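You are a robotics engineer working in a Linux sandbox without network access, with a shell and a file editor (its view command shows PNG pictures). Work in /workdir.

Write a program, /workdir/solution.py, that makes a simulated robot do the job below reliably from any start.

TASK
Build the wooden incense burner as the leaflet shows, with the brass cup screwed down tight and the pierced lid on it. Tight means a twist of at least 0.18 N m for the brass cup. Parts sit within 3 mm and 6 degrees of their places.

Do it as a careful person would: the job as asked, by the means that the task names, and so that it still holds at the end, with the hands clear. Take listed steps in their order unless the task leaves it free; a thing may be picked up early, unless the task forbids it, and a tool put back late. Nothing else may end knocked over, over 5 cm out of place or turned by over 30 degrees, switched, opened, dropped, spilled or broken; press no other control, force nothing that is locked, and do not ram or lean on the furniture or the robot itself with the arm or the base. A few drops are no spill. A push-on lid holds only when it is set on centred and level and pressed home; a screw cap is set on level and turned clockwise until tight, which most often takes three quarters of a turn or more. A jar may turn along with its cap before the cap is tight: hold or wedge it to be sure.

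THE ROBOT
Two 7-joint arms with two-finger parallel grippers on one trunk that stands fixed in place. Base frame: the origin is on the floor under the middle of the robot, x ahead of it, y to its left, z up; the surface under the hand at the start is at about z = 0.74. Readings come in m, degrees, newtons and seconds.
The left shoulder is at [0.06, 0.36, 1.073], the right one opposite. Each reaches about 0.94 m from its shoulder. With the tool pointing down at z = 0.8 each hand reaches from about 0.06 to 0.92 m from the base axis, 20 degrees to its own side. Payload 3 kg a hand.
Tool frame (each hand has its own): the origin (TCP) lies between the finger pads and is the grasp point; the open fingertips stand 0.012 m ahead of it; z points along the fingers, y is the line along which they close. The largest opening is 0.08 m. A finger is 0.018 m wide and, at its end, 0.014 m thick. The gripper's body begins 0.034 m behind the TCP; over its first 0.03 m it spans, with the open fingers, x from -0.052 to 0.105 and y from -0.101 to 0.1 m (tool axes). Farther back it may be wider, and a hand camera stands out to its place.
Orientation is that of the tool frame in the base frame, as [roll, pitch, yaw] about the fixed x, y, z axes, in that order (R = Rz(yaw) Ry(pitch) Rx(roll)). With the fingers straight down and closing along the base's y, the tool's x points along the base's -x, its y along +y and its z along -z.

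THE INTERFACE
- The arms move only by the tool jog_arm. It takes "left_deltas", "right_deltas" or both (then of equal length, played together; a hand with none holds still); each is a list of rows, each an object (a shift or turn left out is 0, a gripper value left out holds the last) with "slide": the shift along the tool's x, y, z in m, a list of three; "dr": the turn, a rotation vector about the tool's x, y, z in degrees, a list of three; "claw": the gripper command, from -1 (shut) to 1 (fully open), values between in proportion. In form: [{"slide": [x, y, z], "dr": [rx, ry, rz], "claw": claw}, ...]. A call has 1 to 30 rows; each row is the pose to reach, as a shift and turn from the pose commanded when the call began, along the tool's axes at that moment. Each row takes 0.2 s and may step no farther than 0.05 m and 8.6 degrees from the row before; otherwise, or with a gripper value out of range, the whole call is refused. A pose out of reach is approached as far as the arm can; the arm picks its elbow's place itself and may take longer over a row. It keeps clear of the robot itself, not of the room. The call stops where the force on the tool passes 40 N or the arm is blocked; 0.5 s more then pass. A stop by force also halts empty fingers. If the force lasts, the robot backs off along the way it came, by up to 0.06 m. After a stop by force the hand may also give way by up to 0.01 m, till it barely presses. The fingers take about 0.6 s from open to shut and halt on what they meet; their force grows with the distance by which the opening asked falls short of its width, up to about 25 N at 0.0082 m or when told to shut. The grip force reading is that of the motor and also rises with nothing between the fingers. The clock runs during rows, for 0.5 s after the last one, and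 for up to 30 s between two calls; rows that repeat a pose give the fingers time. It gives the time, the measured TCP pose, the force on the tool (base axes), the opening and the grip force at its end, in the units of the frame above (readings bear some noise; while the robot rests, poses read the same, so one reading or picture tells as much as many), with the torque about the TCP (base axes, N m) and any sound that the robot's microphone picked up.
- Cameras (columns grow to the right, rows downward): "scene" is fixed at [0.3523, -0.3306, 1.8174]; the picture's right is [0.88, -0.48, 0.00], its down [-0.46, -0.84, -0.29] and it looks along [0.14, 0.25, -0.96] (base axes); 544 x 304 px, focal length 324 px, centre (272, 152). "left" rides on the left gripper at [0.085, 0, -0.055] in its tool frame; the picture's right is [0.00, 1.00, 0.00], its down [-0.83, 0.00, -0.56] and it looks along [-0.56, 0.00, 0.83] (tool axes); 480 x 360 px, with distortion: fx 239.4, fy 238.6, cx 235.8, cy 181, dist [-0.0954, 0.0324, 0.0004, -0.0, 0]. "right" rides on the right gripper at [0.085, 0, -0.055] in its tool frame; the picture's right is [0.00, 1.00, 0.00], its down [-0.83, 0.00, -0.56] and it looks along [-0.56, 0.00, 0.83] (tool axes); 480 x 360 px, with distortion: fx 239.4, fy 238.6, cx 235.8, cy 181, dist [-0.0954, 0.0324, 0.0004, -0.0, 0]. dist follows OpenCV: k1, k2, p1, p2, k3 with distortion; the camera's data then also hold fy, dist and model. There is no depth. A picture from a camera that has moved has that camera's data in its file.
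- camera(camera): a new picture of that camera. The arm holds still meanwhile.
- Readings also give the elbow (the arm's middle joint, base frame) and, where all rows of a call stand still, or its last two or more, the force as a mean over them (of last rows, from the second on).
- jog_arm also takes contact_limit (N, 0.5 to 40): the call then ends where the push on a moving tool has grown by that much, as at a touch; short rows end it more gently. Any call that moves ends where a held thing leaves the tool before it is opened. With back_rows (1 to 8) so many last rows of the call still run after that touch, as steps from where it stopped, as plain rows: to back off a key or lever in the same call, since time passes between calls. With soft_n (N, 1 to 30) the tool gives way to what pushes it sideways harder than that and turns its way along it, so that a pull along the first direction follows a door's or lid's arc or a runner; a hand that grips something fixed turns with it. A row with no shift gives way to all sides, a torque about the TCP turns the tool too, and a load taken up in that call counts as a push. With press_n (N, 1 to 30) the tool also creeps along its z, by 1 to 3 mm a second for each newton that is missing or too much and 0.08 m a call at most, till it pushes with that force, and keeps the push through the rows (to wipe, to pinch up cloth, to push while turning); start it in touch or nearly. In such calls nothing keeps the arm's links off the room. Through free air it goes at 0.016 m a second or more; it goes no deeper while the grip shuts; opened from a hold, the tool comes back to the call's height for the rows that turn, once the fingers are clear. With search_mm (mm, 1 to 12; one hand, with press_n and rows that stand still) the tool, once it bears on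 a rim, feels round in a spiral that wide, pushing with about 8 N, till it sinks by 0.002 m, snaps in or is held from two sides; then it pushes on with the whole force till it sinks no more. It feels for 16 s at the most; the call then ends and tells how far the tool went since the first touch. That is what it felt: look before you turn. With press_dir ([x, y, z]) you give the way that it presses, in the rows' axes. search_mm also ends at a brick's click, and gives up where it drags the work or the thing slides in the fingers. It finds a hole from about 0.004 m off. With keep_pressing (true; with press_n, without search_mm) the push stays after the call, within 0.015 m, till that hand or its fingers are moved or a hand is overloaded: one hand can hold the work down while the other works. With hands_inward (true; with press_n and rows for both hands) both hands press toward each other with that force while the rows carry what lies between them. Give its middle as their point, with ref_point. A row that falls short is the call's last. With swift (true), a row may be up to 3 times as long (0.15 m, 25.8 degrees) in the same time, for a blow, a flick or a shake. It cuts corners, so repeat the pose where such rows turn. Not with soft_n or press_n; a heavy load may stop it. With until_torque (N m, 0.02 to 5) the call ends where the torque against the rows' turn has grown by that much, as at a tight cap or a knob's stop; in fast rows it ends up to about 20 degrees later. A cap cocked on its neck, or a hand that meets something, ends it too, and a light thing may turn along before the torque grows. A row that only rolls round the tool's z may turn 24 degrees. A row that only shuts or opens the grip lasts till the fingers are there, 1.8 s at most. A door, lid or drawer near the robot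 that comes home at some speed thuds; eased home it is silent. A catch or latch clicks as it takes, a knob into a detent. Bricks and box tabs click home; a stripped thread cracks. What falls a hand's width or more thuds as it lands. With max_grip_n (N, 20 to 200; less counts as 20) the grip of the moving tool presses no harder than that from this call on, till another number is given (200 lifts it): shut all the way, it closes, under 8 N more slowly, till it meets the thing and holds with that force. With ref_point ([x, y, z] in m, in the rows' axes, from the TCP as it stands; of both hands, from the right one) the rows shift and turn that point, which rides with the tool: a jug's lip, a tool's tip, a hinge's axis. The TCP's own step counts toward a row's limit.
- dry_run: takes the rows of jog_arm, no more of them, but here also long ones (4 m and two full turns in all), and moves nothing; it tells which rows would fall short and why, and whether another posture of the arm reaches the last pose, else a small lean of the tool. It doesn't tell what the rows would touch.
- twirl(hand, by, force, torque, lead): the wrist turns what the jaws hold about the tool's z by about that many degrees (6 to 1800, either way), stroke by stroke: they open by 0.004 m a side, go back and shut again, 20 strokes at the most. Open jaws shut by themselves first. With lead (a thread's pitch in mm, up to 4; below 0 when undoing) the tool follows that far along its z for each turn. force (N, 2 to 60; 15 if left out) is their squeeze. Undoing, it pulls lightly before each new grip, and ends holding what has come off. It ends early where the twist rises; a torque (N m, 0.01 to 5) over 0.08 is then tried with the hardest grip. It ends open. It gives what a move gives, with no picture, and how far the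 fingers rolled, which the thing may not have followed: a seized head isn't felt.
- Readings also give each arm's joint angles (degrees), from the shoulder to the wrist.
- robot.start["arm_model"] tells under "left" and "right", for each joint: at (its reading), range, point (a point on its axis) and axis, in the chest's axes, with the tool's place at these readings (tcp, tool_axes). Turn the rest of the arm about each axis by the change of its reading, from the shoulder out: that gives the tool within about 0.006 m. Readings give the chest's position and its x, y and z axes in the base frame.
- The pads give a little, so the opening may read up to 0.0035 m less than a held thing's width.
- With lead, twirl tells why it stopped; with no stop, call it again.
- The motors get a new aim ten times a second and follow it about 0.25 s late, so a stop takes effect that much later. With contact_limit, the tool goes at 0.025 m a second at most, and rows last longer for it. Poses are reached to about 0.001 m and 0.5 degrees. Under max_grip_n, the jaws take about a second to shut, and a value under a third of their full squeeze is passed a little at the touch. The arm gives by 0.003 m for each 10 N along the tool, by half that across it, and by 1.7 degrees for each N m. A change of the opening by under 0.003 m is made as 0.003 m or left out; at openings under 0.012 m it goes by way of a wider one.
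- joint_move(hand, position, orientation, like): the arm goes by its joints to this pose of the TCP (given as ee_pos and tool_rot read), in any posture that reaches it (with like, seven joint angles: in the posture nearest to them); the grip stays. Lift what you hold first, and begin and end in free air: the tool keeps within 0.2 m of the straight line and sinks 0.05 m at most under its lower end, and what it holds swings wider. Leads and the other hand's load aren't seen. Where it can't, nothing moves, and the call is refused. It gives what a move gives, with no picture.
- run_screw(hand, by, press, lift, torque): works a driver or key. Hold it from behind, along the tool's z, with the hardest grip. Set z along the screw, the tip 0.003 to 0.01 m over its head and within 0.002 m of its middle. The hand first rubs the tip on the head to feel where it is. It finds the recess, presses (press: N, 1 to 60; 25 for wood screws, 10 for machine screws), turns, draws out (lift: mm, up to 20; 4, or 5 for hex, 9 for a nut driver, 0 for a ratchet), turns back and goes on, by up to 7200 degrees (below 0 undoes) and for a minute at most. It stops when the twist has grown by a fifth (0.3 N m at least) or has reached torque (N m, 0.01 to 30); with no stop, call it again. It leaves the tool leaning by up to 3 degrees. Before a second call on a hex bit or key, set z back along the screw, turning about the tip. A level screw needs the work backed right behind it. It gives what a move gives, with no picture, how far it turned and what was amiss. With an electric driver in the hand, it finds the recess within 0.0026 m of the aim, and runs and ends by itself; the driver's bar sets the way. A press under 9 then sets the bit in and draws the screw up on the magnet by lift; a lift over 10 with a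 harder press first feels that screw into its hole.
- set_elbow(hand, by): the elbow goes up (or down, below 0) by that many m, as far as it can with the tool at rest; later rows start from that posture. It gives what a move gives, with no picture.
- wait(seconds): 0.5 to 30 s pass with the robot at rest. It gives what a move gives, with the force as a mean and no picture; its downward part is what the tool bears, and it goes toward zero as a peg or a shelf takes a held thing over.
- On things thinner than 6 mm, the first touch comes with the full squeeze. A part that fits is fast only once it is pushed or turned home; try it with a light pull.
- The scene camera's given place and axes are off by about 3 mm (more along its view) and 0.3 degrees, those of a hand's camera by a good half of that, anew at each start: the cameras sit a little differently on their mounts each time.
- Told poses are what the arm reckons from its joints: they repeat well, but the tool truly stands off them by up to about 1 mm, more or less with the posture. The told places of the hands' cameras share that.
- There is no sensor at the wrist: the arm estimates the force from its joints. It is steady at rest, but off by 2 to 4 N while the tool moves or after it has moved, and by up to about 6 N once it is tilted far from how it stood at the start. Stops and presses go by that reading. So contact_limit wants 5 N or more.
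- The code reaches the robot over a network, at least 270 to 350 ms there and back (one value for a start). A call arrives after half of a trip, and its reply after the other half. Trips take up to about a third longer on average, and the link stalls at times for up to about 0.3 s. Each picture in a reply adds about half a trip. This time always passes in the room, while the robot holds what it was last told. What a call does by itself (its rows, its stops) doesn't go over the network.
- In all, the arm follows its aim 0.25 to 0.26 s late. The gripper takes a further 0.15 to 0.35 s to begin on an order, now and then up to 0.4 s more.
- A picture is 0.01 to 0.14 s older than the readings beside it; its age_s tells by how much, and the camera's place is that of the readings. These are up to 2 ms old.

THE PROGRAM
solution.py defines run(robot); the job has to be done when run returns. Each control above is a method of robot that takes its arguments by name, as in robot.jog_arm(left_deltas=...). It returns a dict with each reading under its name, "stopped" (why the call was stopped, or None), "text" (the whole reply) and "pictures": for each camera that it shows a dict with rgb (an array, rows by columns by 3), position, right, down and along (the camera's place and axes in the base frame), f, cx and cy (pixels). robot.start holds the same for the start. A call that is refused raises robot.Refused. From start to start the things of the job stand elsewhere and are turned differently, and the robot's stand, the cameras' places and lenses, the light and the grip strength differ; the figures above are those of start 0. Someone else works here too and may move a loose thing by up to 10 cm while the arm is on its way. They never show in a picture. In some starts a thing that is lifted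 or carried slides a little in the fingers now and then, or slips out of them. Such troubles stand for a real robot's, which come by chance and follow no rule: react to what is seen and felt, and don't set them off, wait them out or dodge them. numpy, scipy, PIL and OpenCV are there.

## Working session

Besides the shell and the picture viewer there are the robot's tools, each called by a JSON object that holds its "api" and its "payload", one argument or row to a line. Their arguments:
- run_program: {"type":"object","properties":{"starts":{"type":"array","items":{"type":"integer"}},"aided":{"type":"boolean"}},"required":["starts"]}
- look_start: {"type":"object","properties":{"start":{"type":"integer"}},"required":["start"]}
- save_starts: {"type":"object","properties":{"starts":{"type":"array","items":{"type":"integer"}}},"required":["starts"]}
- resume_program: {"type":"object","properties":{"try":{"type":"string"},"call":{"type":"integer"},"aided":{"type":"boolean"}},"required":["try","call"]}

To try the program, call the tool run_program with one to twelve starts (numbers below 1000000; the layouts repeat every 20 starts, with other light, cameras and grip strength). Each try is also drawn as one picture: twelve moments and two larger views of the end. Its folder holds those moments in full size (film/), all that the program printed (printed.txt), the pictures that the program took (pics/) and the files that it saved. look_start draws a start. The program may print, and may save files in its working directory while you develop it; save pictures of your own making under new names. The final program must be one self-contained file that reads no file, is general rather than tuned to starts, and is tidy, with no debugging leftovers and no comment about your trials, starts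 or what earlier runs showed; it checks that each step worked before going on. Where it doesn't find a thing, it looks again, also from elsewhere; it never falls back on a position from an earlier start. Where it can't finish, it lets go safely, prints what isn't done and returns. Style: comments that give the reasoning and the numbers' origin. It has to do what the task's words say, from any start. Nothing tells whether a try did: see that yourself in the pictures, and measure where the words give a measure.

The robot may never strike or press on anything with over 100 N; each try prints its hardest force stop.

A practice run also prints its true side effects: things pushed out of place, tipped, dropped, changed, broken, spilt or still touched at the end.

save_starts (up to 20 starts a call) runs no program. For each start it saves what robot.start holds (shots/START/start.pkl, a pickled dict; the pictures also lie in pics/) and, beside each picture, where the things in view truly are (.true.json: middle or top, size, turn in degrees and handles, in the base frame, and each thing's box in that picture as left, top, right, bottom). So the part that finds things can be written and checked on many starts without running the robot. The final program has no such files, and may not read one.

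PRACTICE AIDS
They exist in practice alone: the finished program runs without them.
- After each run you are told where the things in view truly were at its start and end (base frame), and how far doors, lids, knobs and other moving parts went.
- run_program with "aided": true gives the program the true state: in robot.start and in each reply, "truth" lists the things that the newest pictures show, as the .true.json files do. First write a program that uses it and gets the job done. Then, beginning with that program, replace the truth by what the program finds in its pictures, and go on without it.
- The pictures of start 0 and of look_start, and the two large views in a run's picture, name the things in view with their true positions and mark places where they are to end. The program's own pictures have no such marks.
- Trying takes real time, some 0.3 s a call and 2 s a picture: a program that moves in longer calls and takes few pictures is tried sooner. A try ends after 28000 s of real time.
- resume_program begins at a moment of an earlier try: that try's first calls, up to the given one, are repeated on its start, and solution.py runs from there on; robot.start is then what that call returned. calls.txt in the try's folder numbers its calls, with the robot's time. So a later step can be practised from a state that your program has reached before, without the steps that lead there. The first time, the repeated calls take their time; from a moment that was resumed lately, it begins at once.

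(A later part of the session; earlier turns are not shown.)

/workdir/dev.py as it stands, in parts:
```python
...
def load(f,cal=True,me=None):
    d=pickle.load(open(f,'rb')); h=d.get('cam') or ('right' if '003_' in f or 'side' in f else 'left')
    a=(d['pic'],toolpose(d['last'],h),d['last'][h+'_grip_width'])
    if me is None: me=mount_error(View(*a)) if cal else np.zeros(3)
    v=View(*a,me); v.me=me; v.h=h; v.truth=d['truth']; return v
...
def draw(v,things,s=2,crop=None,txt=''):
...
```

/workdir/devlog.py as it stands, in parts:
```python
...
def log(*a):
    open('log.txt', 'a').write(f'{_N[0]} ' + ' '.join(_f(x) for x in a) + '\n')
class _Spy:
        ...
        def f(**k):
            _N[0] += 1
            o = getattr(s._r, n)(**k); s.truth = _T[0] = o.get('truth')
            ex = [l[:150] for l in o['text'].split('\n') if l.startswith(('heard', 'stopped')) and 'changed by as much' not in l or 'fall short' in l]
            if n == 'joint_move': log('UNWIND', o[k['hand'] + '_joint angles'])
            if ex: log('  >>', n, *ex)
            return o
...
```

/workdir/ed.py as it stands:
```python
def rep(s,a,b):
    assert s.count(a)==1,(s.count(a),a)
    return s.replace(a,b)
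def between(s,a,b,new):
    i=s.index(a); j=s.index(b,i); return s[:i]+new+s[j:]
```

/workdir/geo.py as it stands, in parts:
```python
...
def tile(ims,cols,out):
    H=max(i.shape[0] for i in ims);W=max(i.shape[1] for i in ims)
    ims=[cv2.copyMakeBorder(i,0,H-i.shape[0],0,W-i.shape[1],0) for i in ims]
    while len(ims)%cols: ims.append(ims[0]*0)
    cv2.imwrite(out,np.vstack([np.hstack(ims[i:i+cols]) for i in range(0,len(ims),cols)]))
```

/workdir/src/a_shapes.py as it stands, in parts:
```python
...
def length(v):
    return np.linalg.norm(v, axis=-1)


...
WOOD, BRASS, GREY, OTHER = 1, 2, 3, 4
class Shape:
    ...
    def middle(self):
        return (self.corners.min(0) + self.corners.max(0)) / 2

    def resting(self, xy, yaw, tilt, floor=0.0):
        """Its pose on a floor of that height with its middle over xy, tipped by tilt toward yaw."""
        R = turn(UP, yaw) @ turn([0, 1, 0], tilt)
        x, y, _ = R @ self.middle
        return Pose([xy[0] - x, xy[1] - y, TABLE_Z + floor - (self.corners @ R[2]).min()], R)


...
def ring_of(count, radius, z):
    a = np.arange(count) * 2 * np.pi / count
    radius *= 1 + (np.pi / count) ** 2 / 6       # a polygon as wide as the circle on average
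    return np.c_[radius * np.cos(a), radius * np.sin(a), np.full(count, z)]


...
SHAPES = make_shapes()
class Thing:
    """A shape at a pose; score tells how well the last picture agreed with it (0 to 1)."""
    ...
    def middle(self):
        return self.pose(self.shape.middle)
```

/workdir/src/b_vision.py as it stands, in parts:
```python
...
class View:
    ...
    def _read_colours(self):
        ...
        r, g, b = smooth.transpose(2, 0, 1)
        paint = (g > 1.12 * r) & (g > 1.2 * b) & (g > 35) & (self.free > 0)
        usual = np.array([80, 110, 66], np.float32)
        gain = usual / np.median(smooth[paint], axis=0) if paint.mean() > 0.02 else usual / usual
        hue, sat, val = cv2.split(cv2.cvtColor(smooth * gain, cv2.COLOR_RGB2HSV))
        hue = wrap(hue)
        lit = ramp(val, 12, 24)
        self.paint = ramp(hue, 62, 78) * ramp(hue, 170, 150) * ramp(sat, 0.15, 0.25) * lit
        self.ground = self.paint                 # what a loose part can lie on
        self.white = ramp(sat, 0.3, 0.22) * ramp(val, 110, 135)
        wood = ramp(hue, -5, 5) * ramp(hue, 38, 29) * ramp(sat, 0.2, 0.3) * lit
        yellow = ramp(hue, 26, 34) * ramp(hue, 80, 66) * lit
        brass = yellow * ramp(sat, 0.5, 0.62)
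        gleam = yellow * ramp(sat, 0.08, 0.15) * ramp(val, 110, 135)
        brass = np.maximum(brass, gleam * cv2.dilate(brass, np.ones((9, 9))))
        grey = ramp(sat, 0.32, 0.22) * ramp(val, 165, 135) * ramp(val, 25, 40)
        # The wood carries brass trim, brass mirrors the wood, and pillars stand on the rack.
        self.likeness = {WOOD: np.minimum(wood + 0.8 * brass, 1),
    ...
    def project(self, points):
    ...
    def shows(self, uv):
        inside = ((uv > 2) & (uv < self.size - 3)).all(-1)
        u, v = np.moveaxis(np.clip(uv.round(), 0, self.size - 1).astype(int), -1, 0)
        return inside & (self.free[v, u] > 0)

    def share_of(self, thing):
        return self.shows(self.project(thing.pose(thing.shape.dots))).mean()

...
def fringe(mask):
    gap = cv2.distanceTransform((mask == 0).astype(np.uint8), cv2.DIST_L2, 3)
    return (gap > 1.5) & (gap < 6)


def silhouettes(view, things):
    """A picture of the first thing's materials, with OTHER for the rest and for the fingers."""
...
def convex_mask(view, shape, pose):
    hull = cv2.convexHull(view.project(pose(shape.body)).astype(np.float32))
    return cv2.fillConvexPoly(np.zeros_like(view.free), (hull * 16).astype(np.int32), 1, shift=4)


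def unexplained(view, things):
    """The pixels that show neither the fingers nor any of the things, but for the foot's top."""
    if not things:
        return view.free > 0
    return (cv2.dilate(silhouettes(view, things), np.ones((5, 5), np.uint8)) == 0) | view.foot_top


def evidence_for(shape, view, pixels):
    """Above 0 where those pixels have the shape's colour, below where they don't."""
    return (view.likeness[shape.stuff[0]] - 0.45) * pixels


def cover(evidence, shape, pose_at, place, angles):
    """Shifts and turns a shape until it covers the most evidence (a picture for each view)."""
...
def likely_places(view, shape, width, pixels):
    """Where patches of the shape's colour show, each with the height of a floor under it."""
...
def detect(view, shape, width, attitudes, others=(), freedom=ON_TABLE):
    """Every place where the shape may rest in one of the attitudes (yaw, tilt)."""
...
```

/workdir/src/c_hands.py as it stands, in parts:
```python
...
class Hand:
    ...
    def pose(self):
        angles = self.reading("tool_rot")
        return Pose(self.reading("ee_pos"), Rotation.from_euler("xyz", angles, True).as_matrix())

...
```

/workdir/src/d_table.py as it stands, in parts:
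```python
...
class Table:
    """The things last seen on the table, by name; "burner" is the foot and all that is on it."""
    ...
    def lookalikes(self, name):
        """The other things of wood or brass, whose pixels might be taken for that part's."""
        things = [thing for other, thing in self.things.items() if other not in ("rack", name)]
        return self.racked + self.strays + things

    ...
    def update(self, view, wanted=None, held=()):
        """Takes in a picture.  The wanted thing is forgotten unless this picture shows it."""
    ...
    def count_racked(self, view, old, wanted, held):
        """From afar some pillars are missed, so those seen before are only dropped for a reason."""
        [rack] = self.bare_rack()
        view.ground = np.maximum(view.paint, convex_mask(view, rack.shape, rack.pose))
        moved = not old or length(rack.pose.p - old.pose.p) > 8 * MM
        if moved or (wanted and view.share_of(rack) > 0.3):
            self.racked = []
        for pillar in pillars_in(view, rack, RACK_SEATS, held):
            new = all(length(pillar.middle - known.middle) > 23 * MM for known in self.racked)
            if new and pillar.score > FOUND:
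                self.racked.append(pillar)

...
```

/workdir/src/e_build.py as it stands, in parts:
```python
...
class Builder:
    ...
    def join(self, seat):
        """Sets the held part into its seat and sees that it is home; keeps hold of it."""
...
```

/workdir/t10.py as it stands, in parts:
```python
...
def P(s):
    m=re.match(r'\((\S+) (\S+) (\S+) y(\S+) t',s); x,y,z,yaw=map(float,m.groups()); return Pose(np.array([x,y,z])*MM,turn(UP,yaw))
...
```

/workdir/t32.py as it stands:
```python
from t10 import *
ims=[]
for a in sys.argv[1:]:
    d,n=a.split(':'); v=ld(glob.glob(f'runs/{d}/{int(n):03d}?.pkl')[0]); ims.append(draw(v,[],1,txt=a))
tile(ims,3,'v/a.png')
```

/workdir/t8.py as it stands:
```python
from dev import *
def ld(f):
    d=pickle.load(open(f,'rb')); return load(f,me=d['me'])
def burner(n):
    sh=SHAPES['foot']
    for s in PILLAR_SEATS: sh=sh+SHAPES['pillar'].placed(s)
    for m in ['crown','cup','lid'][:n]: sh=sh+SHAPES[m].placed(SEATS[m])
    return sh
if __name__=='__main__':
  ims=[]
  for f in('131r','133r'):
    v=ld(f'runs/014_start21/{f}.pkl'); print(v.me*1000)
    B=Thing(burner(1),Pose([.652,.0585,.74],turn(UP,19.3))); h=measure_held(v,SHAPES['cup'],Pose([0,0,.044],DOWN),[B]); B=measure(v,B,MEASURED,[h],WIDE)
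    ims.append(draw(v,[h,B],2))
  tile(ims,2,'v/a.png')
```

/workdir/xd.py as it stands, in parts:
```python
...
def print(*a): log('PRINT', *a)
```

View /workdir/v/a.png

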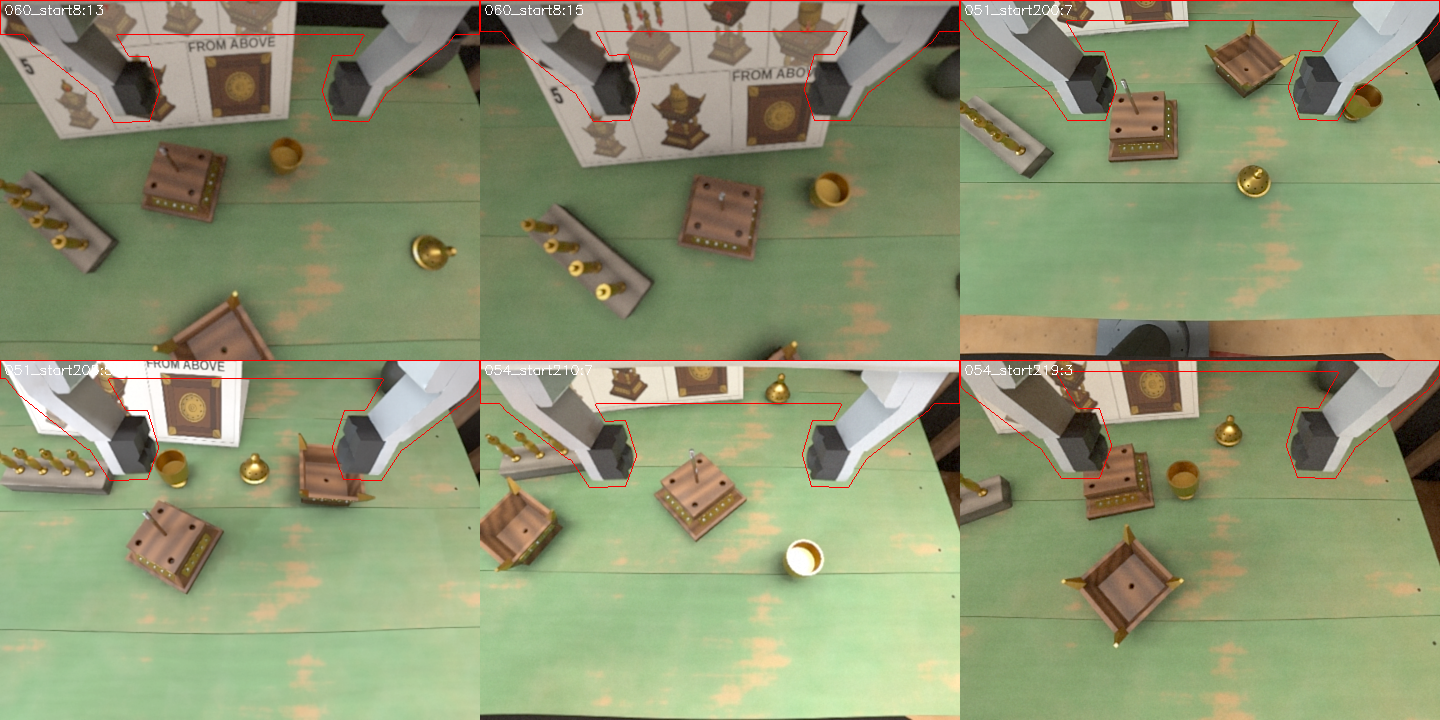

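```bash
cd /workdir && cat > t39.py <<'EOF'
from t10 import *
from multiprocessing import Pool
def one(d):
    F=lambda n:glob.glob(f'{d}/{int(n):03d}?.pkl')[0]
    T=Table(); T.tumbled={'pillar'}; held=None; out=[]; n=[0,0,0,0]
    for l in open(d+'/log.txt'):
        m=re.match(r'(\d+) held (\w+) (\([^)]*\))',l)
        if m: held=m.group(1)
        m=re.match(r'(\d+) close pillar (\([^)]*\))',l)
        if m: T.racked=[p for p in T.racked if length(p.pose.p-P(m.group(2)).p)>.015]
        m=re.match(r'(\d+) table (\w+)',l)
        if m and m.group(1)!=held:
            v=ld(F(m.group(1))); T.things.pop('pillar',None); T.strays=[]
            true=[np.array(t['centre']) for t in v.truth if t['name']=='brass pillar' and abs(t['centre'][2]-.791)>.002 and t['centre'][2]>.7]
            top=any(c[2]>.8 for c in true)
            if int(m.group(1))>20 and not top and int(m.group(1))%3: continue
            T.update(v,m.group(2))
            S=T.strays+[x for k,x in T.things.items() if k=='pillar']
            for c in true:
                if not(v.shows(v.project(c+ring_of(8,.03,0))).all() and length(c-v.pose.p)<.42): continue
                e=min([length(s.middle-c) for s in S],default=1); k=2*(c[2]>.8); n[k]+=1; n[k+1]+=e<.02
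                if e>.02: out.append(f'{m.group(1)}:miss{c.round(2)}{e:.2f}')
            for s in S:
                if int(m.group(1))>20 and min([length(s.middle-c) for c in true],default=1)>.04: out.append(f'{m.group(1)}:P{s.middle.round(2)}t{s.pose.tilt:.0f}s{s.score:.2f}')
    return f'{d[5:]} {np.array(n)} '+' '.join(out)
if __name__=='__main__':
    for r in Pool(2).imap(one,sys.argv[1:]): print(r)
EOF
export OMP_NUM_THREADS=1; timeout 570 python t39.py runs/057_*
```

```text
057_start1 [39 35  0  0] 294:miss[0.47 0.07 0.76]0.02 309:miss[0.47 0.07 0.76]0.02 531:miss[0.46 0.04 0.75]0.02 531:miss[ 0.24 -0.05  0.75]0.22 594:P[0.45 0.02 0.75]t90s0.52 594:P[ 0.47 -0.07  0.78]t0s0.89 597:P[0.46 0.04 0.75]t90s0.53 597:P[ 0.24 -0.04  0.75]t90s0.49 597:P[ 0.47 -0.07  0.78]t0s0.82
057_start11 [33 33  0  0] 216:P[ 0.44 -0.03  0.77]t0s0.86 240:P[0.71 0.47 0.75]t90s0.68 420:P[0.44 0.19 0.75]t90s0.59 420:P[ 0.57 -0.03  0.75]t90s0.57 420:P[0.54 0.2  0.77]t0s0.86
057_start12 [40 39  5  4] 67:miss[0.49 0.08 0.83]0.03 123:miss[0.51 0.25 0.78]0.04 123:P[0.54 0.27 0.75]t90s0.50 213:P[0.59 0.28 0.75]t90s0.52 213:P[0.52 0.25 0.78]t0s0.89 216:P[0.59 0.28 0.75]t90s0.52 216:P[0.52 0.25 0.78]t0s0.87 273:P[0.65 0.35 0.78]t0s0.69 300:P[0.59 0.28 0.75]t90s0.48 438:P[ 0.39 -0.07  0.78]t0s0.81 441:P[ 0.38 -0.08  0.75]t90s0.46
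057_start13 [64 59  0  0] 33:P[0.4  0.27 0.75]t90s0.48 60:P[ 0.59 -0.02  0.8 ]t90s0.52 279:P[0.6  0.34 0.78]t0s0.74 663:P[ 0.68 -0.34  0.77]t0s0.78 738:P[ 0.68 -0.38  0.77]t0s0.78 843:miss[ 0.4  -0.04  0.75]0.08 960:P[ 0.4  -0.04  0.75]t90s0.56 960:P[ 0.51 -0.03  0.78]t0s0.79 1011:miss[0.38 0.28 0.76]0.19 1080:miss[0.49 0.45 0.75]0.20 1095:miss[0.38 0.28 0.76]0.20 1098:miss[0.38 0.28 0.76]0.02
057_start14 [39 34  0  0] 357:P[0.43 0.01 0.77]t0s0.84 492:P[ 0.43 -0.07  0.77]t0s0.85 591:miss[0.41 0.06 0.75]0.05 642:miss[0.37 0.06 0.78]0.03 696:miss[0.37 0.06 0.78]0.03 714:miss[0.37 0.06 0.78]0.08 714:miss[0.39 0.07 0.75]0.08
057_start16 [28 17  0  0] 174:miss[0.49 0.28 0.75]0.03 183:miss[0.54 0.27 0.75]0.05 186:miss[0.49 0.28 0.75]0.03 207:miss[0.49 0.28 0.75]0.03 222:miss[0.49 0.28 0.75]0.03 240:miss[0.49 0.28 0.75]0.03 261:miss[0.49 0.28 0.75]0.03 273:miss[0.49 0.28 0.75]0.03 276:miss[0.49 0.28 0.75]0.03 300:miss[0.49 0.28 0.75]0.03 339:miss[0.49 0.28 0.75]0.03
057_start19 [46 37  0  0] 159:miss[ 0.51 -0.26  0.75]0.07 177:miss[ 0.51 -0.26  0.75]0.07 177:miss[ 0.47 -0.17  0.75]0.05 207:miss[ 0.51 -0.26  0.75]0.07 225:miss[ 0.51 -0.26  0.75]0.06 225:miss[ 0.47 -0.17  0.75]0.05 255:miss[ 0.51 -0.26  0.75]0.07 273:miss[ 0.51 -0.26  0.75]0.07 273:miss[ 0.47 -0.17  0.75]0.05
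057_start4 [ 94  78 118  87] 111:miss[0.47 0.01 0.78]0.04 324:P[0.59 0.07 0.83]t0s0.60 324:P[0.48 0.01 0.78]t0s0.88 344:miss[0.59 0.07 0.83]0.03 350:miss[0.56 0.16 0.75]0.13 352:miss[0.59 0.07 0.83]0.09 352:P[0.63 0.01 0.78]t0s0.57 368:miss[0.56 0.16 0.75]0.13 370:miss[0.59 0.07 0.83]0.09 370:P[0.63 0.01 0.78]t0s0.55 389:miss[0.59 0.07 0.83]0.09 389:P[0.63 0.01 0.78]t0s0.60 407:miss[0.59 0.07 0.83]0.09 407:P[0.63 0.01 0.78]t0s0.56 420:miss[0.59 0.07 0.83]0.04 425:miss[0.59 0.07 0.83]0.05 425:P[0.61 0.04 0.8 ]t90s0.52 444:P[0.59 0.15 0.78]t0s0.50 444:P[0.53 0.37 0.78]t0s0.53 456:miss[0.59 0.07 0.83]0.09 456:P[0.63 0.01 0.78]t0s0.54 462:miss[0.56 0.16 0.75]0.13 464:miss[0.56 0.16 0.75]1.00 484:miss[0.59 0.07 0.83]0.04 490:miss[0.59 0.07 0.83]0.04 490:P[ 0.59 -0.    0.78]t0s0.52 492:miss[0.56 0.16 0.75]0.12 498:miss[0.59 0.07 0.83]0.04 498:P[0.55 0.02 0.78]t0s0.48 500:miss[0.59 0.07 0.83]0.04 500:P[0.59 0.01 0.75]t90s0.49 502:miss[0.61 0.11 0.83]0.04 502:P[0.63 0.12 0.75]t90s0.52 504:miss[0.61 0.11 0.83]0.04 504:P[0.63 0.12 0.75]t90s0.52 506:miss[0.59 0.07 0.83]0.04 506:P[ 0.59 -0.    0.78]t0s0.52 508:miss[0.56 0.16 0.75]0.12 524:miss[0.59 0.07 0.83]0.04 524:P[ 0.59 -0.    0.78]t0s0.52 526:miss[0.59 0.07 0.83]0.04 526:miss[0.56 0.16 0.75]0.12 526:P[0.63 0.01 0.78]t0s0.57 539:miss[0.56 0.16 0.75]0.12 542:miss[0.59 0.07 0.83]0.04 542:P[ 0.59 -0.    0.78]t0s0.52 544:miss[0.59 0.07 0.83]0.04 544:miss[0.56 0.16 0.75]0.12 544:P[0.63 0.01 0.77]t0s0.55 560:miss[0.59 0.07 0.83]0.04 560:P[ 0.59 -0.    0.78]t0s0.52 562:miss[0.59 0.07 0.83]0.04 562:miss[0.56 0.16 0.75]0.12 562:P[0.63 0.01 0.77]t0s0.54 575:miss[0.59 0.07 0.83]0.04 575:P[0.62 0.02 0.78]t0s0.52 578:miss[0.59 0.07 0.83]0.04 578:P[ 0.59 -0.    0.78]t0s0.52 580:miss[0.59 0.07 0.83]0.04 580:miss[0.56 0.16 0.75]0.12 580:P[0.63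 0.01 0.77]t0s0.57 596:miss[0.59 0.07 0.83]0.04 596:P[ 0.59 -0.    0.78]t0s0.52 598:miss[0.59 0.07 0.83]0.04 598:miss[0.56 0.16 0.75]0.12 598:P[0.63 0.01 0.78]t0s0.54 611:miss[0.59 0.07 0.83]0.04 611:miss[0.56 0.16 0.75]0.12 611:P[0.64 0.03 0.8 ]t90s0.52 614:miss[0.59 0.07 0.83]0.04 614:P[ 0.59 -0.    0.78]t0s0.52 616:miss[0.56 0.16 0.75]0.12 629:miss[0.59 0.07 0.83]0.04 629:P[0.61 0.   0.78]t0s0.52 632:miss[0.59 0.07 0.83]0.04 632:P[ 0.59 -0.    0.78]t0s0.52 634:miss[0.59 0.07 0.83]0.04 634:miss[0.56 0.16 0.75]0.12 634:P[0.61 0.04 0.8 ]t90s0.52
057_start7 [47 46  0  0] 387:miss[0.39 0.15 0.78]0.03 468:P[0.7  0.38 0.77]t0s0.55 543:P[0.73 0.4  0.75]t90s0.52 579:P[ 0.53 -0.04  0.8 ]t90s0.45 609:P[0.39 0.07 0.75]t90s0.46 609:P[0.39 0.03 0.75]t90s0.59
057_start8 [72 15  0  0] 45:P[0.57 0.06 0.78]t0s0.54 69:miss[ 0.53 -0.3   0.75]0.40 69:P[0.6  0.1  0.75]t90s0.47 102:miss[ 0.53 -0.3   0.75]0.08 129:miss[ 0.53 -0.32  0.75]0.08 156:miss[ 0.53 -0.32  0.75]0.09 174:miss[ 0.52 -0.3   0.75]1.00 174:miss[ 0.54 -0.32  0.75]1.00 177:miss[ 0.52 -0.3   0.75]1.00 177:miss[ 0.54 -0.32  0.75]1.00 222:P[0.62 0.16 0.75]t90s0.52 279:miss[ 0.52 -0.3   0.75]0.24 279:miss[ 0.54 -0.32  0.75]0.27 297:P[0.7  0.16 0.75]t90s0.52 357:P[0.63 0.18 0.75]t90s0.45 420:miss[ 0.54 -0.34  0.76]0.12 420:miss[ 0.52 -0.3   0.75]0.11 420:miss[ 0.54 -0.32  0.75]0.11 468:miss[ 0.54 -0.34  0.76]1.00 468:miss[ 0.53 -0.3   0.76]1.00 468:miss[ 0.52 -0.3   0.75]1.00 468:miss[ 0.54 -0.32  0.75]1.00 492:miss[ 0.54 -0.34  0.76]1.00 492:miss[ 0.53 -0.3   0.76]1.00 492:miss[ 0.52 -0.3   0.75]1.00 492:miss[ 0.54 -0.32  0.75]1.00 498:miss[ 0.54 -0.34  0.76]1.00 498:miss[ 0.53 -0.3   0.76]1.00 498:miss[ 0.52 -0.3   0.75]1.00 498:miss[ 0.54 -0.32  0.75]1.00 516:miss[ 0.54 -0.34  0.76]1.00 516:miss[ 0.53 -0.3   0.76]1.00 516:miss[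 0.52 -0.3   0.75]1.00 516:miss[ 0.54 -0.32  0.75]1.00 528:miss[ 0.54 -0.34  0.76]1.00 528:miss[ 0.53 -0.3   0.76]1.00 528:miss[ 0.52 -0.3   0.75]1.00 528:miss[ 0.54 -0.32  0.75]1.00 558:miss[ 0.54 -0.34  0.76]1.00 558:miss[ 0.53 -0.3   0.76]1.00 558:miss[ 0.52 -0.3   0.75]1.00 558:miss[ 0.54 -0.32  0.75]1.00 564:miss[ 0.54 -0.34  0.76]1.00 564:miss[ 0.53 -0.3   0.76]1.00 564:miss[ 0.52 -0.3   0.75]1.00 564:miss[ 0.54 -0.32  0.75]1.00 606:miss[ 0.54 -0.34  0.76]1.00 606:miss[ 0.53 -0.3   0.76]1.00 606:miss[ 0.52 -0.3   0.75]1.00 606:miss[ 0.54 -0.32  0.75]1.00 630:miss[ 0.54 -0.34  0.76]1.00 630:miss[ 0.53 -0.3   0.76]1.00 630:miss[ 0.52 -0.3   0.75]1.00 630:miss[ 0.54 -0.32  0.75]1.00 636:miss[ 0.54 -0.34  0.76]1.00 636:miss[ 0.53 -0.3   0.76]1.00 636:miss[ 0.52 -0.3   0.75]1.00 636:miss[ 0.54 -0.32  0.75]1.00 678:miss[ 0.54 -0.34  0.76]1.00 678:miss[ 0.53 -0.3   0.76]1.00 678:miss[ 0.52 -0.3   0.75]1.00 678:miss[ 0.54 -0.32  0.75]1.00
```

```bash
cd /workdir && python t32.py 057_start8:102 057_start8:174 057_start16:186 057_start19:177 057_start4:352 057_start4:490
```

```text
(no output)
```

View /workdir/v/a.png

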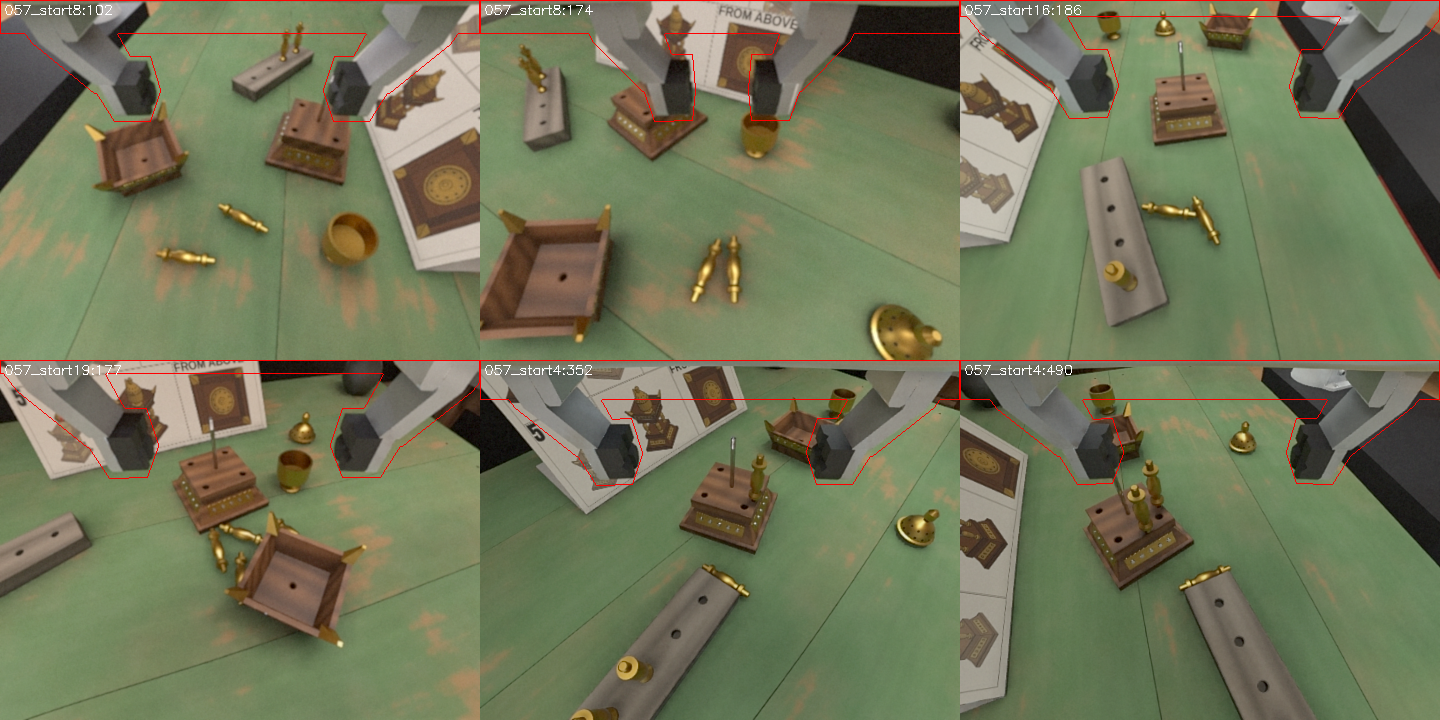

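```bash
cd /workdir && cat > t40.py <<'EOF'
from t10 import *
ims=[]
for a in sys.argv[1:]:
    d,n=a.split(':'); v=ld(glob.glob(f'runs/{d}/{int(n):03d}?.pkl')[0]); T=Table(); T.tumbled={'pillar'}; T.update(v)
    print({k:(x.middle.round(2),round(x.score,2)) for k,x in T.things.items()},[(x.middle.round(2),round(x.score,2)) for x in T.strays])
    px=unexplained(v,T.lookalikes('pillar')[len(T.strays):] if not T.racked else T.racked+[x for k,x in T.things.items() if k not in('rack','pillar')])
    print(list(likely_places(v,SHAPES['pillar'],.03,px)))
    ims+=[draw(v,list(T.things.values())+T.strays,1),cv2.cvtColor((v.likeness[BRASS]*px*255).astype(np.uint8)[::-1,::-1],cv2.COLOR_GRAY2BGR)]
tile(ims,4,'v/a.png')
EOF
python t40.py 057_start8:102 057_start8:174; grep -n "^\(102\|129\|174\|177\) " runs/057_start8/log.txt | cut -c1-260
```

```text
{'burner': (array([ 0.68, -0.1 ,  0.8 ]), np.float64(0.8)), 'crown': (array([ 0.43, -0.17,  0.77]), np.float64(0.72)), 'cup': (array([ 0.71, -0.27,  0.77]), np.float64(0.77)), 'pillar': (array([ 0.59, -0.24,  0.75]), np.float64(0.52))} []
[(array([ 0.53, -0.3 ]), 0), (array([ 0.59, -0.24]), 0), (array([0.63, 0.18]), 0), (array([0.66, 0.24]), 0), (array([ 0.81, -0.23]), 0)]
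{'crown': (array([ 0.43, -0.17,  0.77]), np.float64(0.77)), 'burner': (array([ 0.68, -0.1 ,  0.8 ]), np.float64(0.76)), 'rack': (array([0.61, 0.1 , 0.75]), np.float64(0.55)), 'lid': (array([ 0.56, -0.49,  0.77]), np.float64(0.84)), 'cup': (array([ 0.71, -0.27,  0.76]), np.float64(0.57))} []
[(array([0.68, 0.25]), 0), (array([0.66, 0.19]), 0), (array([0.71, 0.31]), 0), (array([ 0.54, -0.32]), 0), (array([ 0.7 , -0.03]), 0), (array([ 0.65, -0.1 ]), 0.056)]
48:102 table pillar burner(676.7 -102.6 738.1 y-11.9 t0.2)s0.81 rack crown(433.3 -173.7 739.9 y33.6 t0.0)s0.73 lid cup(706.8 -266.5 738.8 y18.4 t0.1)s0.77 pillar(556.0 -229.3 748.6 y-24.0 t90.0)s0.52 racked []
49:102 truth ('pillar', [0.529, -0.301, 0.748], -89.0, 90) ('pillar', [0.588, -0.243, 0.749], 68.0, 90)
65:129 table pillar crown(433.6 -174.5 740.2 y33.4 t0.1)s0.84 burner(678.4 -102.4 737.0 y-11.6 t0.2)s0.82 rack lid(556.7 -492.4 739.2 y3.0 t0.0)s0.93 cup(709.8 -266.6 737.6 y-11.8 t0.0)s0.59 pillar(490.0 -241.8 748.6 y3.0 t90.0)s0.52 racked []
66:129 truth ('pillar', [0.527, -0.239, 0.749], 92.0, 90) ('pillar', [0.534, -0.316, 0.749], 123.0, 90)
90:174 table pillar crown rack burner lid cup racked []
91:174 truth ('pillar', [0.52, -0.297, 0.748], 99.0, 90) ('pillar', [0.536, -0.321, 0.748], 119.0, 90)
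92:177 table None rack burner crown(433.5 -174.5 740.6 y33.4 t0.1)s0.79 lid cup racked []
93:177 truth ('pillar', [0.52, -0.297, 0.748], 99.0, 90) ('pillar', [0.536, -0.321, 0.748], 119.0, 90)
```

View /workdir/v/a.png

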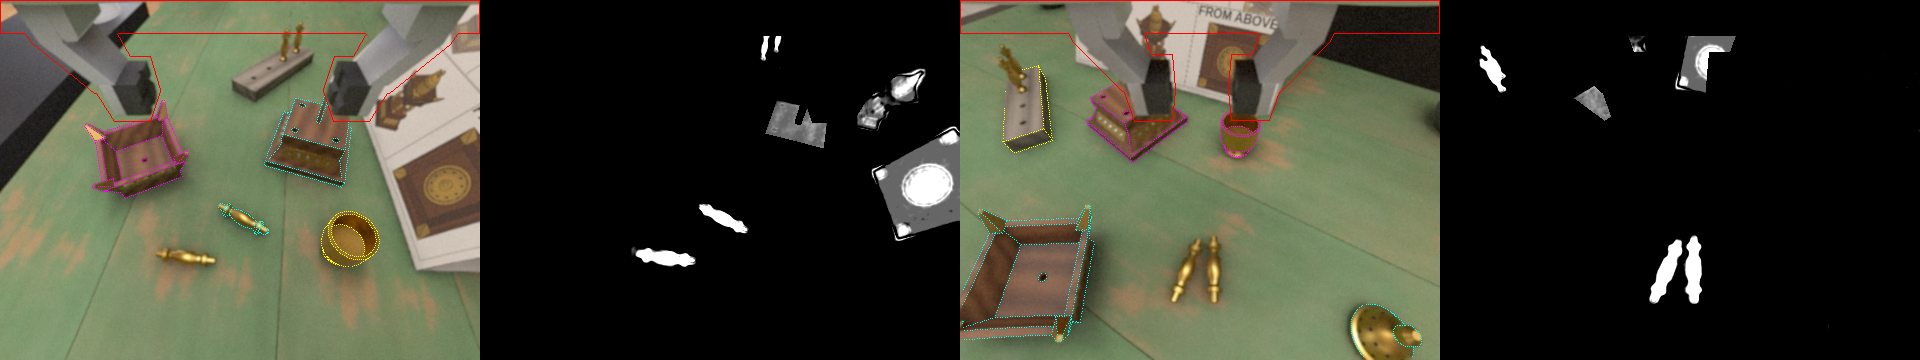

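```bash
cd /workdir && cat > t41.py <<'EOF'
from t10 import *
import dev
from multiprocessing import Pool
def one(d):
    F=lambda n:glob.glob(f'{d}/{int(n):03d}?.pkl')[0]
    T=Table(); held=None; out=[]; k=0; sh=SHAPES['pillar']; seen=set()
    for l in open(d+'/log.txt'):
        m=re.match(r'(\d+) held (\w+) (\([^)]*\))',l)
        if m: held=m.group(1)
        m=re.match(r'(\d+) close pillar (\([^)]*\))',l)
        if m: T.racked=[p for p in T.racked if length(p.pose.p-P(m.group(2)).p)>.015]
        m=re.match(r'(\d+) table (\w+)',l)
        if m and m.group(1)!=held:
            k+=1
            if k>8 and k%3 or k>130: continue
            v=ld(F(m.group(1))); T.update(v,m.group(2))
            true=[(np.array(t['centre']),t['tilt']) for t in v.truth if t['name']=='brass pillar']
            others=T.lookalikes('pillar'); px=unexplained(v,others); ev={v:evidence_for(sh,v,px)}
            for xy,fl in likely_places(v,sh,.03,px):
                w,pose=max([cover(ev,sh,partial(sh.resting,tilt=t,floor=fl),xy,[y]) for y,t in [(0,0),(0,90),(45,90),(90,90),(135,90)]],key=lambda e:e[0])
                mask=convex_mask(v,sh,pose); ar=fringe(mask)&px; og=v.ground[ar].sum()/max(ar.sum(),1); th=Thing(sh,pose)
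                if w<=0 or og<.25 or length(pose.p-v.pose.p)>.48 or v.share_of(th)<.75: continue
                cv=silhouettes(v,[th,*others]); own=cv==BRASS
                if own.sum()<40: continue
                L=v.likeness[BRASS]; gap=cv2.distanceTransform((~own).astype(np.uint8),cv2.DIST_L2,3)
                e=min([length(v.project(c)-v.project(th.middle))*length(c-v.pose.p)/240 for c,t in true],default=1)
                e3=min([length(c-th.middle) for c,t in true if c[2]<.78],default=1)
                out.append((d[5:],int(m.group(1)),*v.project(th.middle),e,e3,L[own].mean(),(L*(cv==0))[(gap>1.5)&(gap<6)].mean(),(L*(cv==0))[(gap>3)&(gap<9)].mean(),og,px[mask>0].mean(),length(pose.p-v.pose.p)))
    return out
if __name__=='__main__':
    pickle.dump(sum(Pool(2).map(one,sys.argv[1:]),[]),open('feat.pkl','wb'))
EOF
export OMP_NUM_THREADS=1; timeout 570 python t41.py runs/057_* && python - <<'EOF'
import pickle,numpy as np
R=pickle.load(open('/workdir/feat.pkl','rb')); A=np.array([r[4:] for r in R]); np.set_printoptions(precision=2,suppress=True)
t=A[:,1]<.012; f=A[:,0]>.04; print(t.sum(),f.sum())
for n,k in zip('inside out1 out2 ground px dist'.split(),range(2,8)): print(n,np.percentile(A[t,k],[1,5,25,50,75,95,99]),np.percentile(A[f,k],[1,5,25,50,75,95,99]))
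ramp=lambda x,a,b:np.clip((x-a)/(b-a),0,1)
for k in (3,4):
  for g in ((.4,.7),(.3,.55)):
    ag=ramp(A[:,2],.3,.8)*ramp(A[:,k],.8,.1)*ramp(A[:,5],*g)*ramp(A[:,6],.3,.6)
    print(k,g,[(th,int((ag[t]>th).sum()),int((ag[f]>th).sum())) for th in (.3,.4,.5,.65,.8)])
EOF
```

```text
412 78
inside [0.66 0.78 0.84 0.87 0.9  0.94 0.99] [0.5  0.52 0.76 0.87 0.91 0.96 0.98]
out1 [0.   0.   0.   0.   0.01 0.18 0.44] [0.   0.   0.07 0.26 0.47 0.6  0.62]
out2 [0.   0.   0.   0.   0.   0.15 0.29] [0.   0.   0.05 0.18 0.4  0.49 0.5 ]
ground [0.32 0.45 0.96 1.   1.   1.   1.  ] [0.27 0.28 0.31 0.37 0.86 1.   1.  ]
px [0.59 0.82 1.   1.   1.   1.   1.  ] [1. 1. 1. 1. 1. 1. 1.]
dist [0.26 0.28 0.29 0.31 0.33 0.43 0.47] [0.27 0.28 0.31 0.41 0.44 0.47 0.48]
3 (0.4, 0.7) [(0.3, 388, 23), (0.4, 387, 23), (0.5, 383, 23), (0.65, 380, 22), (0.8, 368, 19)]
3 (0.3, 0.55) [(0.3, 397, 24), (0.4, 392, 24), (0.5, 390, 23), (0.65, 385, 22), (0.8, 373, 19)]
4 (0.4, 0.7) [(0.3, 389, 24), (0.4, 387, 23), (0.5, 384, 23), (0.65, 380, 23), (0.8, 368, 20)]
4 (0.3, 0.55) [(0.3, 397, 24), (0.4, 392, 24), (0.5, 392, 24), (0.65, 387, 23), (0.8, 373, 20)]
```

```bash
cd /workdir && python - <<'EOF'
from t10 import *
R=pickle.load(open('feat.pkl','rb'))
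for r in R:
    if r[0]=='057_start8' and r[1]<300 and r[4]<.03: print(r[1],np.array(r[2:]))
v=ld(glob.glob('runs/057_start8/102?.pkl')[0]); sh=SHAPES['pillar']
for t in detect(v,sh,.03,[(0,0)]+[(y,90) for y in (0,45,90,135)]):
    if t.middle[1]<-.28 and t.middle[0]<.6: print(t.middle,t.pose.tilt,t.score)
th=Thing(sh,sh.resting([.529,-.301],1,90)); c=v.project(th.middle).astype(int)
a=v.rgb[c[1]-30:c[1]+30,c[0]-50:c[0]+50,::-1].astype(np.uint8); b=cv2.cvtColor((v.likeness[BRASS]*255).astype(np.uint8)[c[1]-30:c[1]+30,c[0]-50:c[0]+50],cv2.COLOR_GRAY2BGR)
cv2.imwrite('v/a.png',cv2.resize(np.hstack([a,b]),None,fx=5,fy=5,interpolation=0))
EOF
```

```text
16 [409.52 115.38   0.     1.     0.83   0.01   0.05   1.     1.     0.45]
18 [317.83 219.65   0.01   1.     0.67   0.01   0.     1.     0.7    0.43]
37 [229.    58.72   0.     0.     0.9    0.     0.     0.98   0.9    0.35]
47 [237.77 141.4    0.     0.     0.94   0.01   0.     0.93   0.9    0.31]
102 [295.53 102.71   0.     0.     0.86   0.01   0.     0.53   1.     0.31]
102 [236.48 140.7    0.     0.     0.83   0.     0.     1.     1.     0.31]
124 [291.57 123.99   0.     0.     0.85   0.     0.     0.99   1.     0.28]
124 [230.38  95.36   0.     0.     0.9    0.     0.     0.53   1.     0.26]
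131 [184.62 163.47   0.     0.     0.9    0.01   0.     0.58   1.     0.32]
131 [235.09 140.07   0.     0.     0.8    0.     0.     1.     1.     0.29]
154 [201.13  77.41   0.     0.     0.9    0.     0.     0.53   1.     0.28]
154 [237.27 140.53   0.     0.     0.83   0.     0.     1.     1.     0.29]
177 [255.27 186.61   0.     0.     0.87   0.06   0.14   0.45   1.     0.39]
199 [70.43 93.65  0.01  0.01  0.91  0.43  0.31  0.34  1.    0.43]
199 [254.75  15.4    0.     0.     0.87   0.     0.     1.     1.     0.35]
209 [ 16.13 126.57   0.01   0.01   0.98   0.45   0.24   0.36   1.     0.39]
209 [236.58 142.58   0.     0.     0.87   0.     0.     1.     1.     0.29]
224 [237.55 139.65   0.     0.     0.87   0.     0.     1.     1.     0.29]
224 [254.38 248.57   0.01   0.21   0.83   0.08   0.02   0.97   1.     0.4 ]
247 [237.81 151.2    0.     0.     0.77   0.     0.     1.     1.     0.31]
269 [73.47 82.76  0.01  0.01  0.91  0.48  0.34  0.32  1.    0.43]
269 [71.03 76.35  0.    0.    0.94  0.34  0.29  0.42  1.    0.43]
269 [240.66  29.96   0.     0.     0.83   0.     0.     1.     1.     0.35]
279 [ 46.28 134.01   0.     0.     0.98   0.37   0.28   0.27   1.     0.38]
279 [236.25 142.04   0.     0.     0.8    0.     0.     1.     1.     0.29]
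[ 0.53 -0.3   0.75] 89.99999999999999 0.4153019105671533
[ 0.53 -0.3   0.75] 89.99999999999999 0.40699224003942025
[ 0.53 -0.3   0.75] 89.99999999999999 0.4035852218000856
[ 0.53 -0.3   0.75] 89.99668247281663 0.3657516446200169
[ 0.53 -0.3   0.75] 90.00473404701918 0.3512716283721779
[ 0.53 -0.3   0.75] 89.99476948033535 0.35042282533406316
[ 0.53 -0.3   0.75] 90.00641698406191 0.34976933429309187
[ 0.53 -0.3   0.75] 89.99912516863827 0.3404836801983242
[ 0.53 -0.3   0.75] 89.99612947711455 0.33277735048371604
```

View /workdir/v/a.png

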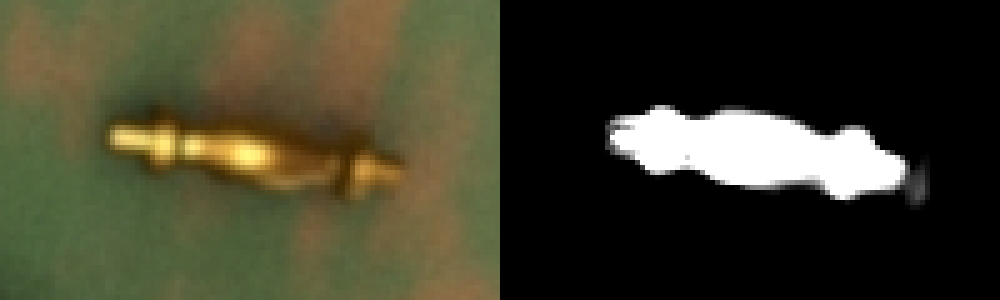

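```bash
cd /workdir && cat > /tmp/e6.py <<'EOF'
from ed import *
s=open('src/b_vision.py').read()
s=rep(s,'''        self.ground = self.paint                 # what a loose part can lie on
''','''        # What a loose part can lie on: the paint and the finger-wide patches where it has worn off.
        self.ground = cv2.morphologyEx(self.paint, cv2.MORPH_CLOSE, np.ones((31, 31), np.uint8))
''')
open('src/b_vision.py','w').write(s)
EOF
PYTHONPATH=. python /tmp/e6.py; export OMP_NUM_THREADS=1; timeout 570 python t41.py runs/057_* && cat > t42.py <<'EOF'
from t10 import *
R=pickle.load(open('/workdir/feat.pkl','rb')); A=np.array([r[4:] for r in R])
t=A[:,1]<.012; f=A[:,0]>.04; print(t.sum(),f.sum())
for g in ((.4,.7),(.5,.9)):
    ag=ramp(A[:,2],.3,.8)*ramp(A[:,3],.8,.1)*ramp(A[:,5],*g)*ramp(A[:,6],.3,.6)
    print(g,[(th,int((ag[t]>th).sum()),int((ag[f]>th).sum())) for th in (.3,.4,.5,.65,.8)])
ag=ramp(A[:,2],.3,.8)*ramp(A[:,3],.8,.1)*ramp(A[:,5],.4,.7)*ramp(A[:,6],.3,.6)
ims=[]
for k in [*np.flatnonzero(t&(ag<.65)),*np.flatnonzero(f&(ag>.4))]:
    r=R[k]; im=pickle.load(open(glob.glob(f'runs/{r[0]}/{r[1]:03d}?.pkl')[0],'rb'))['pic']['rgb'][:,:,::-1]
    im=cv2.resize(cv2.getRectSubPix(np.ascontiguousarray(im),(80,80),(float(r[2]),float(r[3]))),(120,120)); cv2.putText(im,f'{"T" if t[k] else "F"}{ag[k]:.2f}',(2,12),0,.45,(255,255,255)); ims.append(im)
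tile(ims,12,'v/a.png')
EOF
python t42.py
```

```text
412 78
(0.4, 0.7) [(0.3, 388, 23), (0.4, 387, 23), (0.5, 383, 23), (0.65, 380, 22), (0.8, 368, 19)]
(0.5, 0.9) [(0.3, 382, 22), (0.4, 382, 21), (0.5, 382, 21), (0.65, 380, 20), (0.8, 363, 19)]
```

View /workdir/v/a.png

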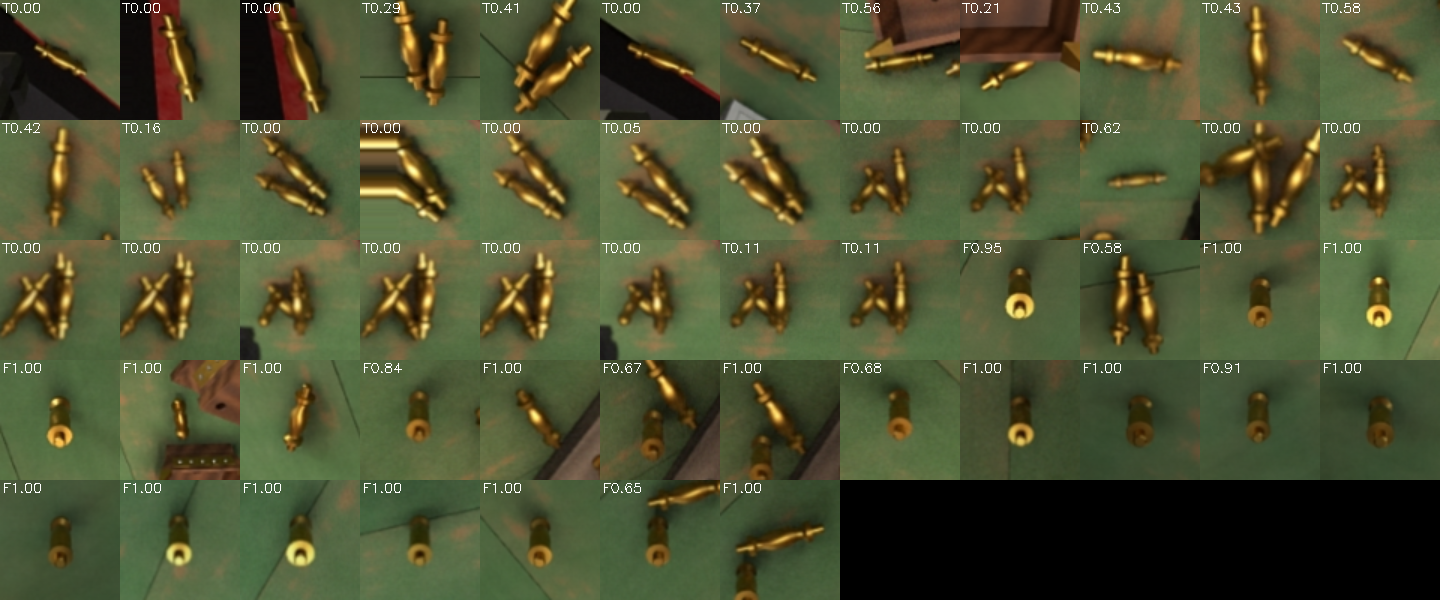

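```bash
cd /workdir && sed -i 's/view.ground = np.maximum(view.paint, convex_mask/view.ground = np.maximum(view.ground, convex_mask/' src/d_table.py; export OMP_NUM_THREADS=1; timeout 570 python t41.py runs/057_* && sed -i 's/((.4,.7),(.5,.9))/((.4,.7),(.25,.5),(.2,.4))/; s/ramp(A\[:,5\],.4,.7)/ramp(A[:,5],.25,.5)/; s/t&(ag<.65)/t\&(ag<.6)/; s/f&(ag>.4)/f\&(ag>.25)\&(ag<.9)/' t42.py && python t42.py
```

```text
413 85
(0.4, 0.7) [(0.3, 409, 24), (0.4, 409, 24), (0.5, 404, 23), (0.65, 395, 22), (0.8, 376, 19)]
(0.25, 0.5) [(0.3, 412, 37), (0.4, 412, 24), (0.5, 407, 23), (0.65, 398, 22), (0.8, 377, 19)]
(0.2, 0.4) [(0.3, 412, 59), (0.4, 412, 46), (0.5, 407, 28), (0.65, 399, 22), (0.8, 380, 19)]
```

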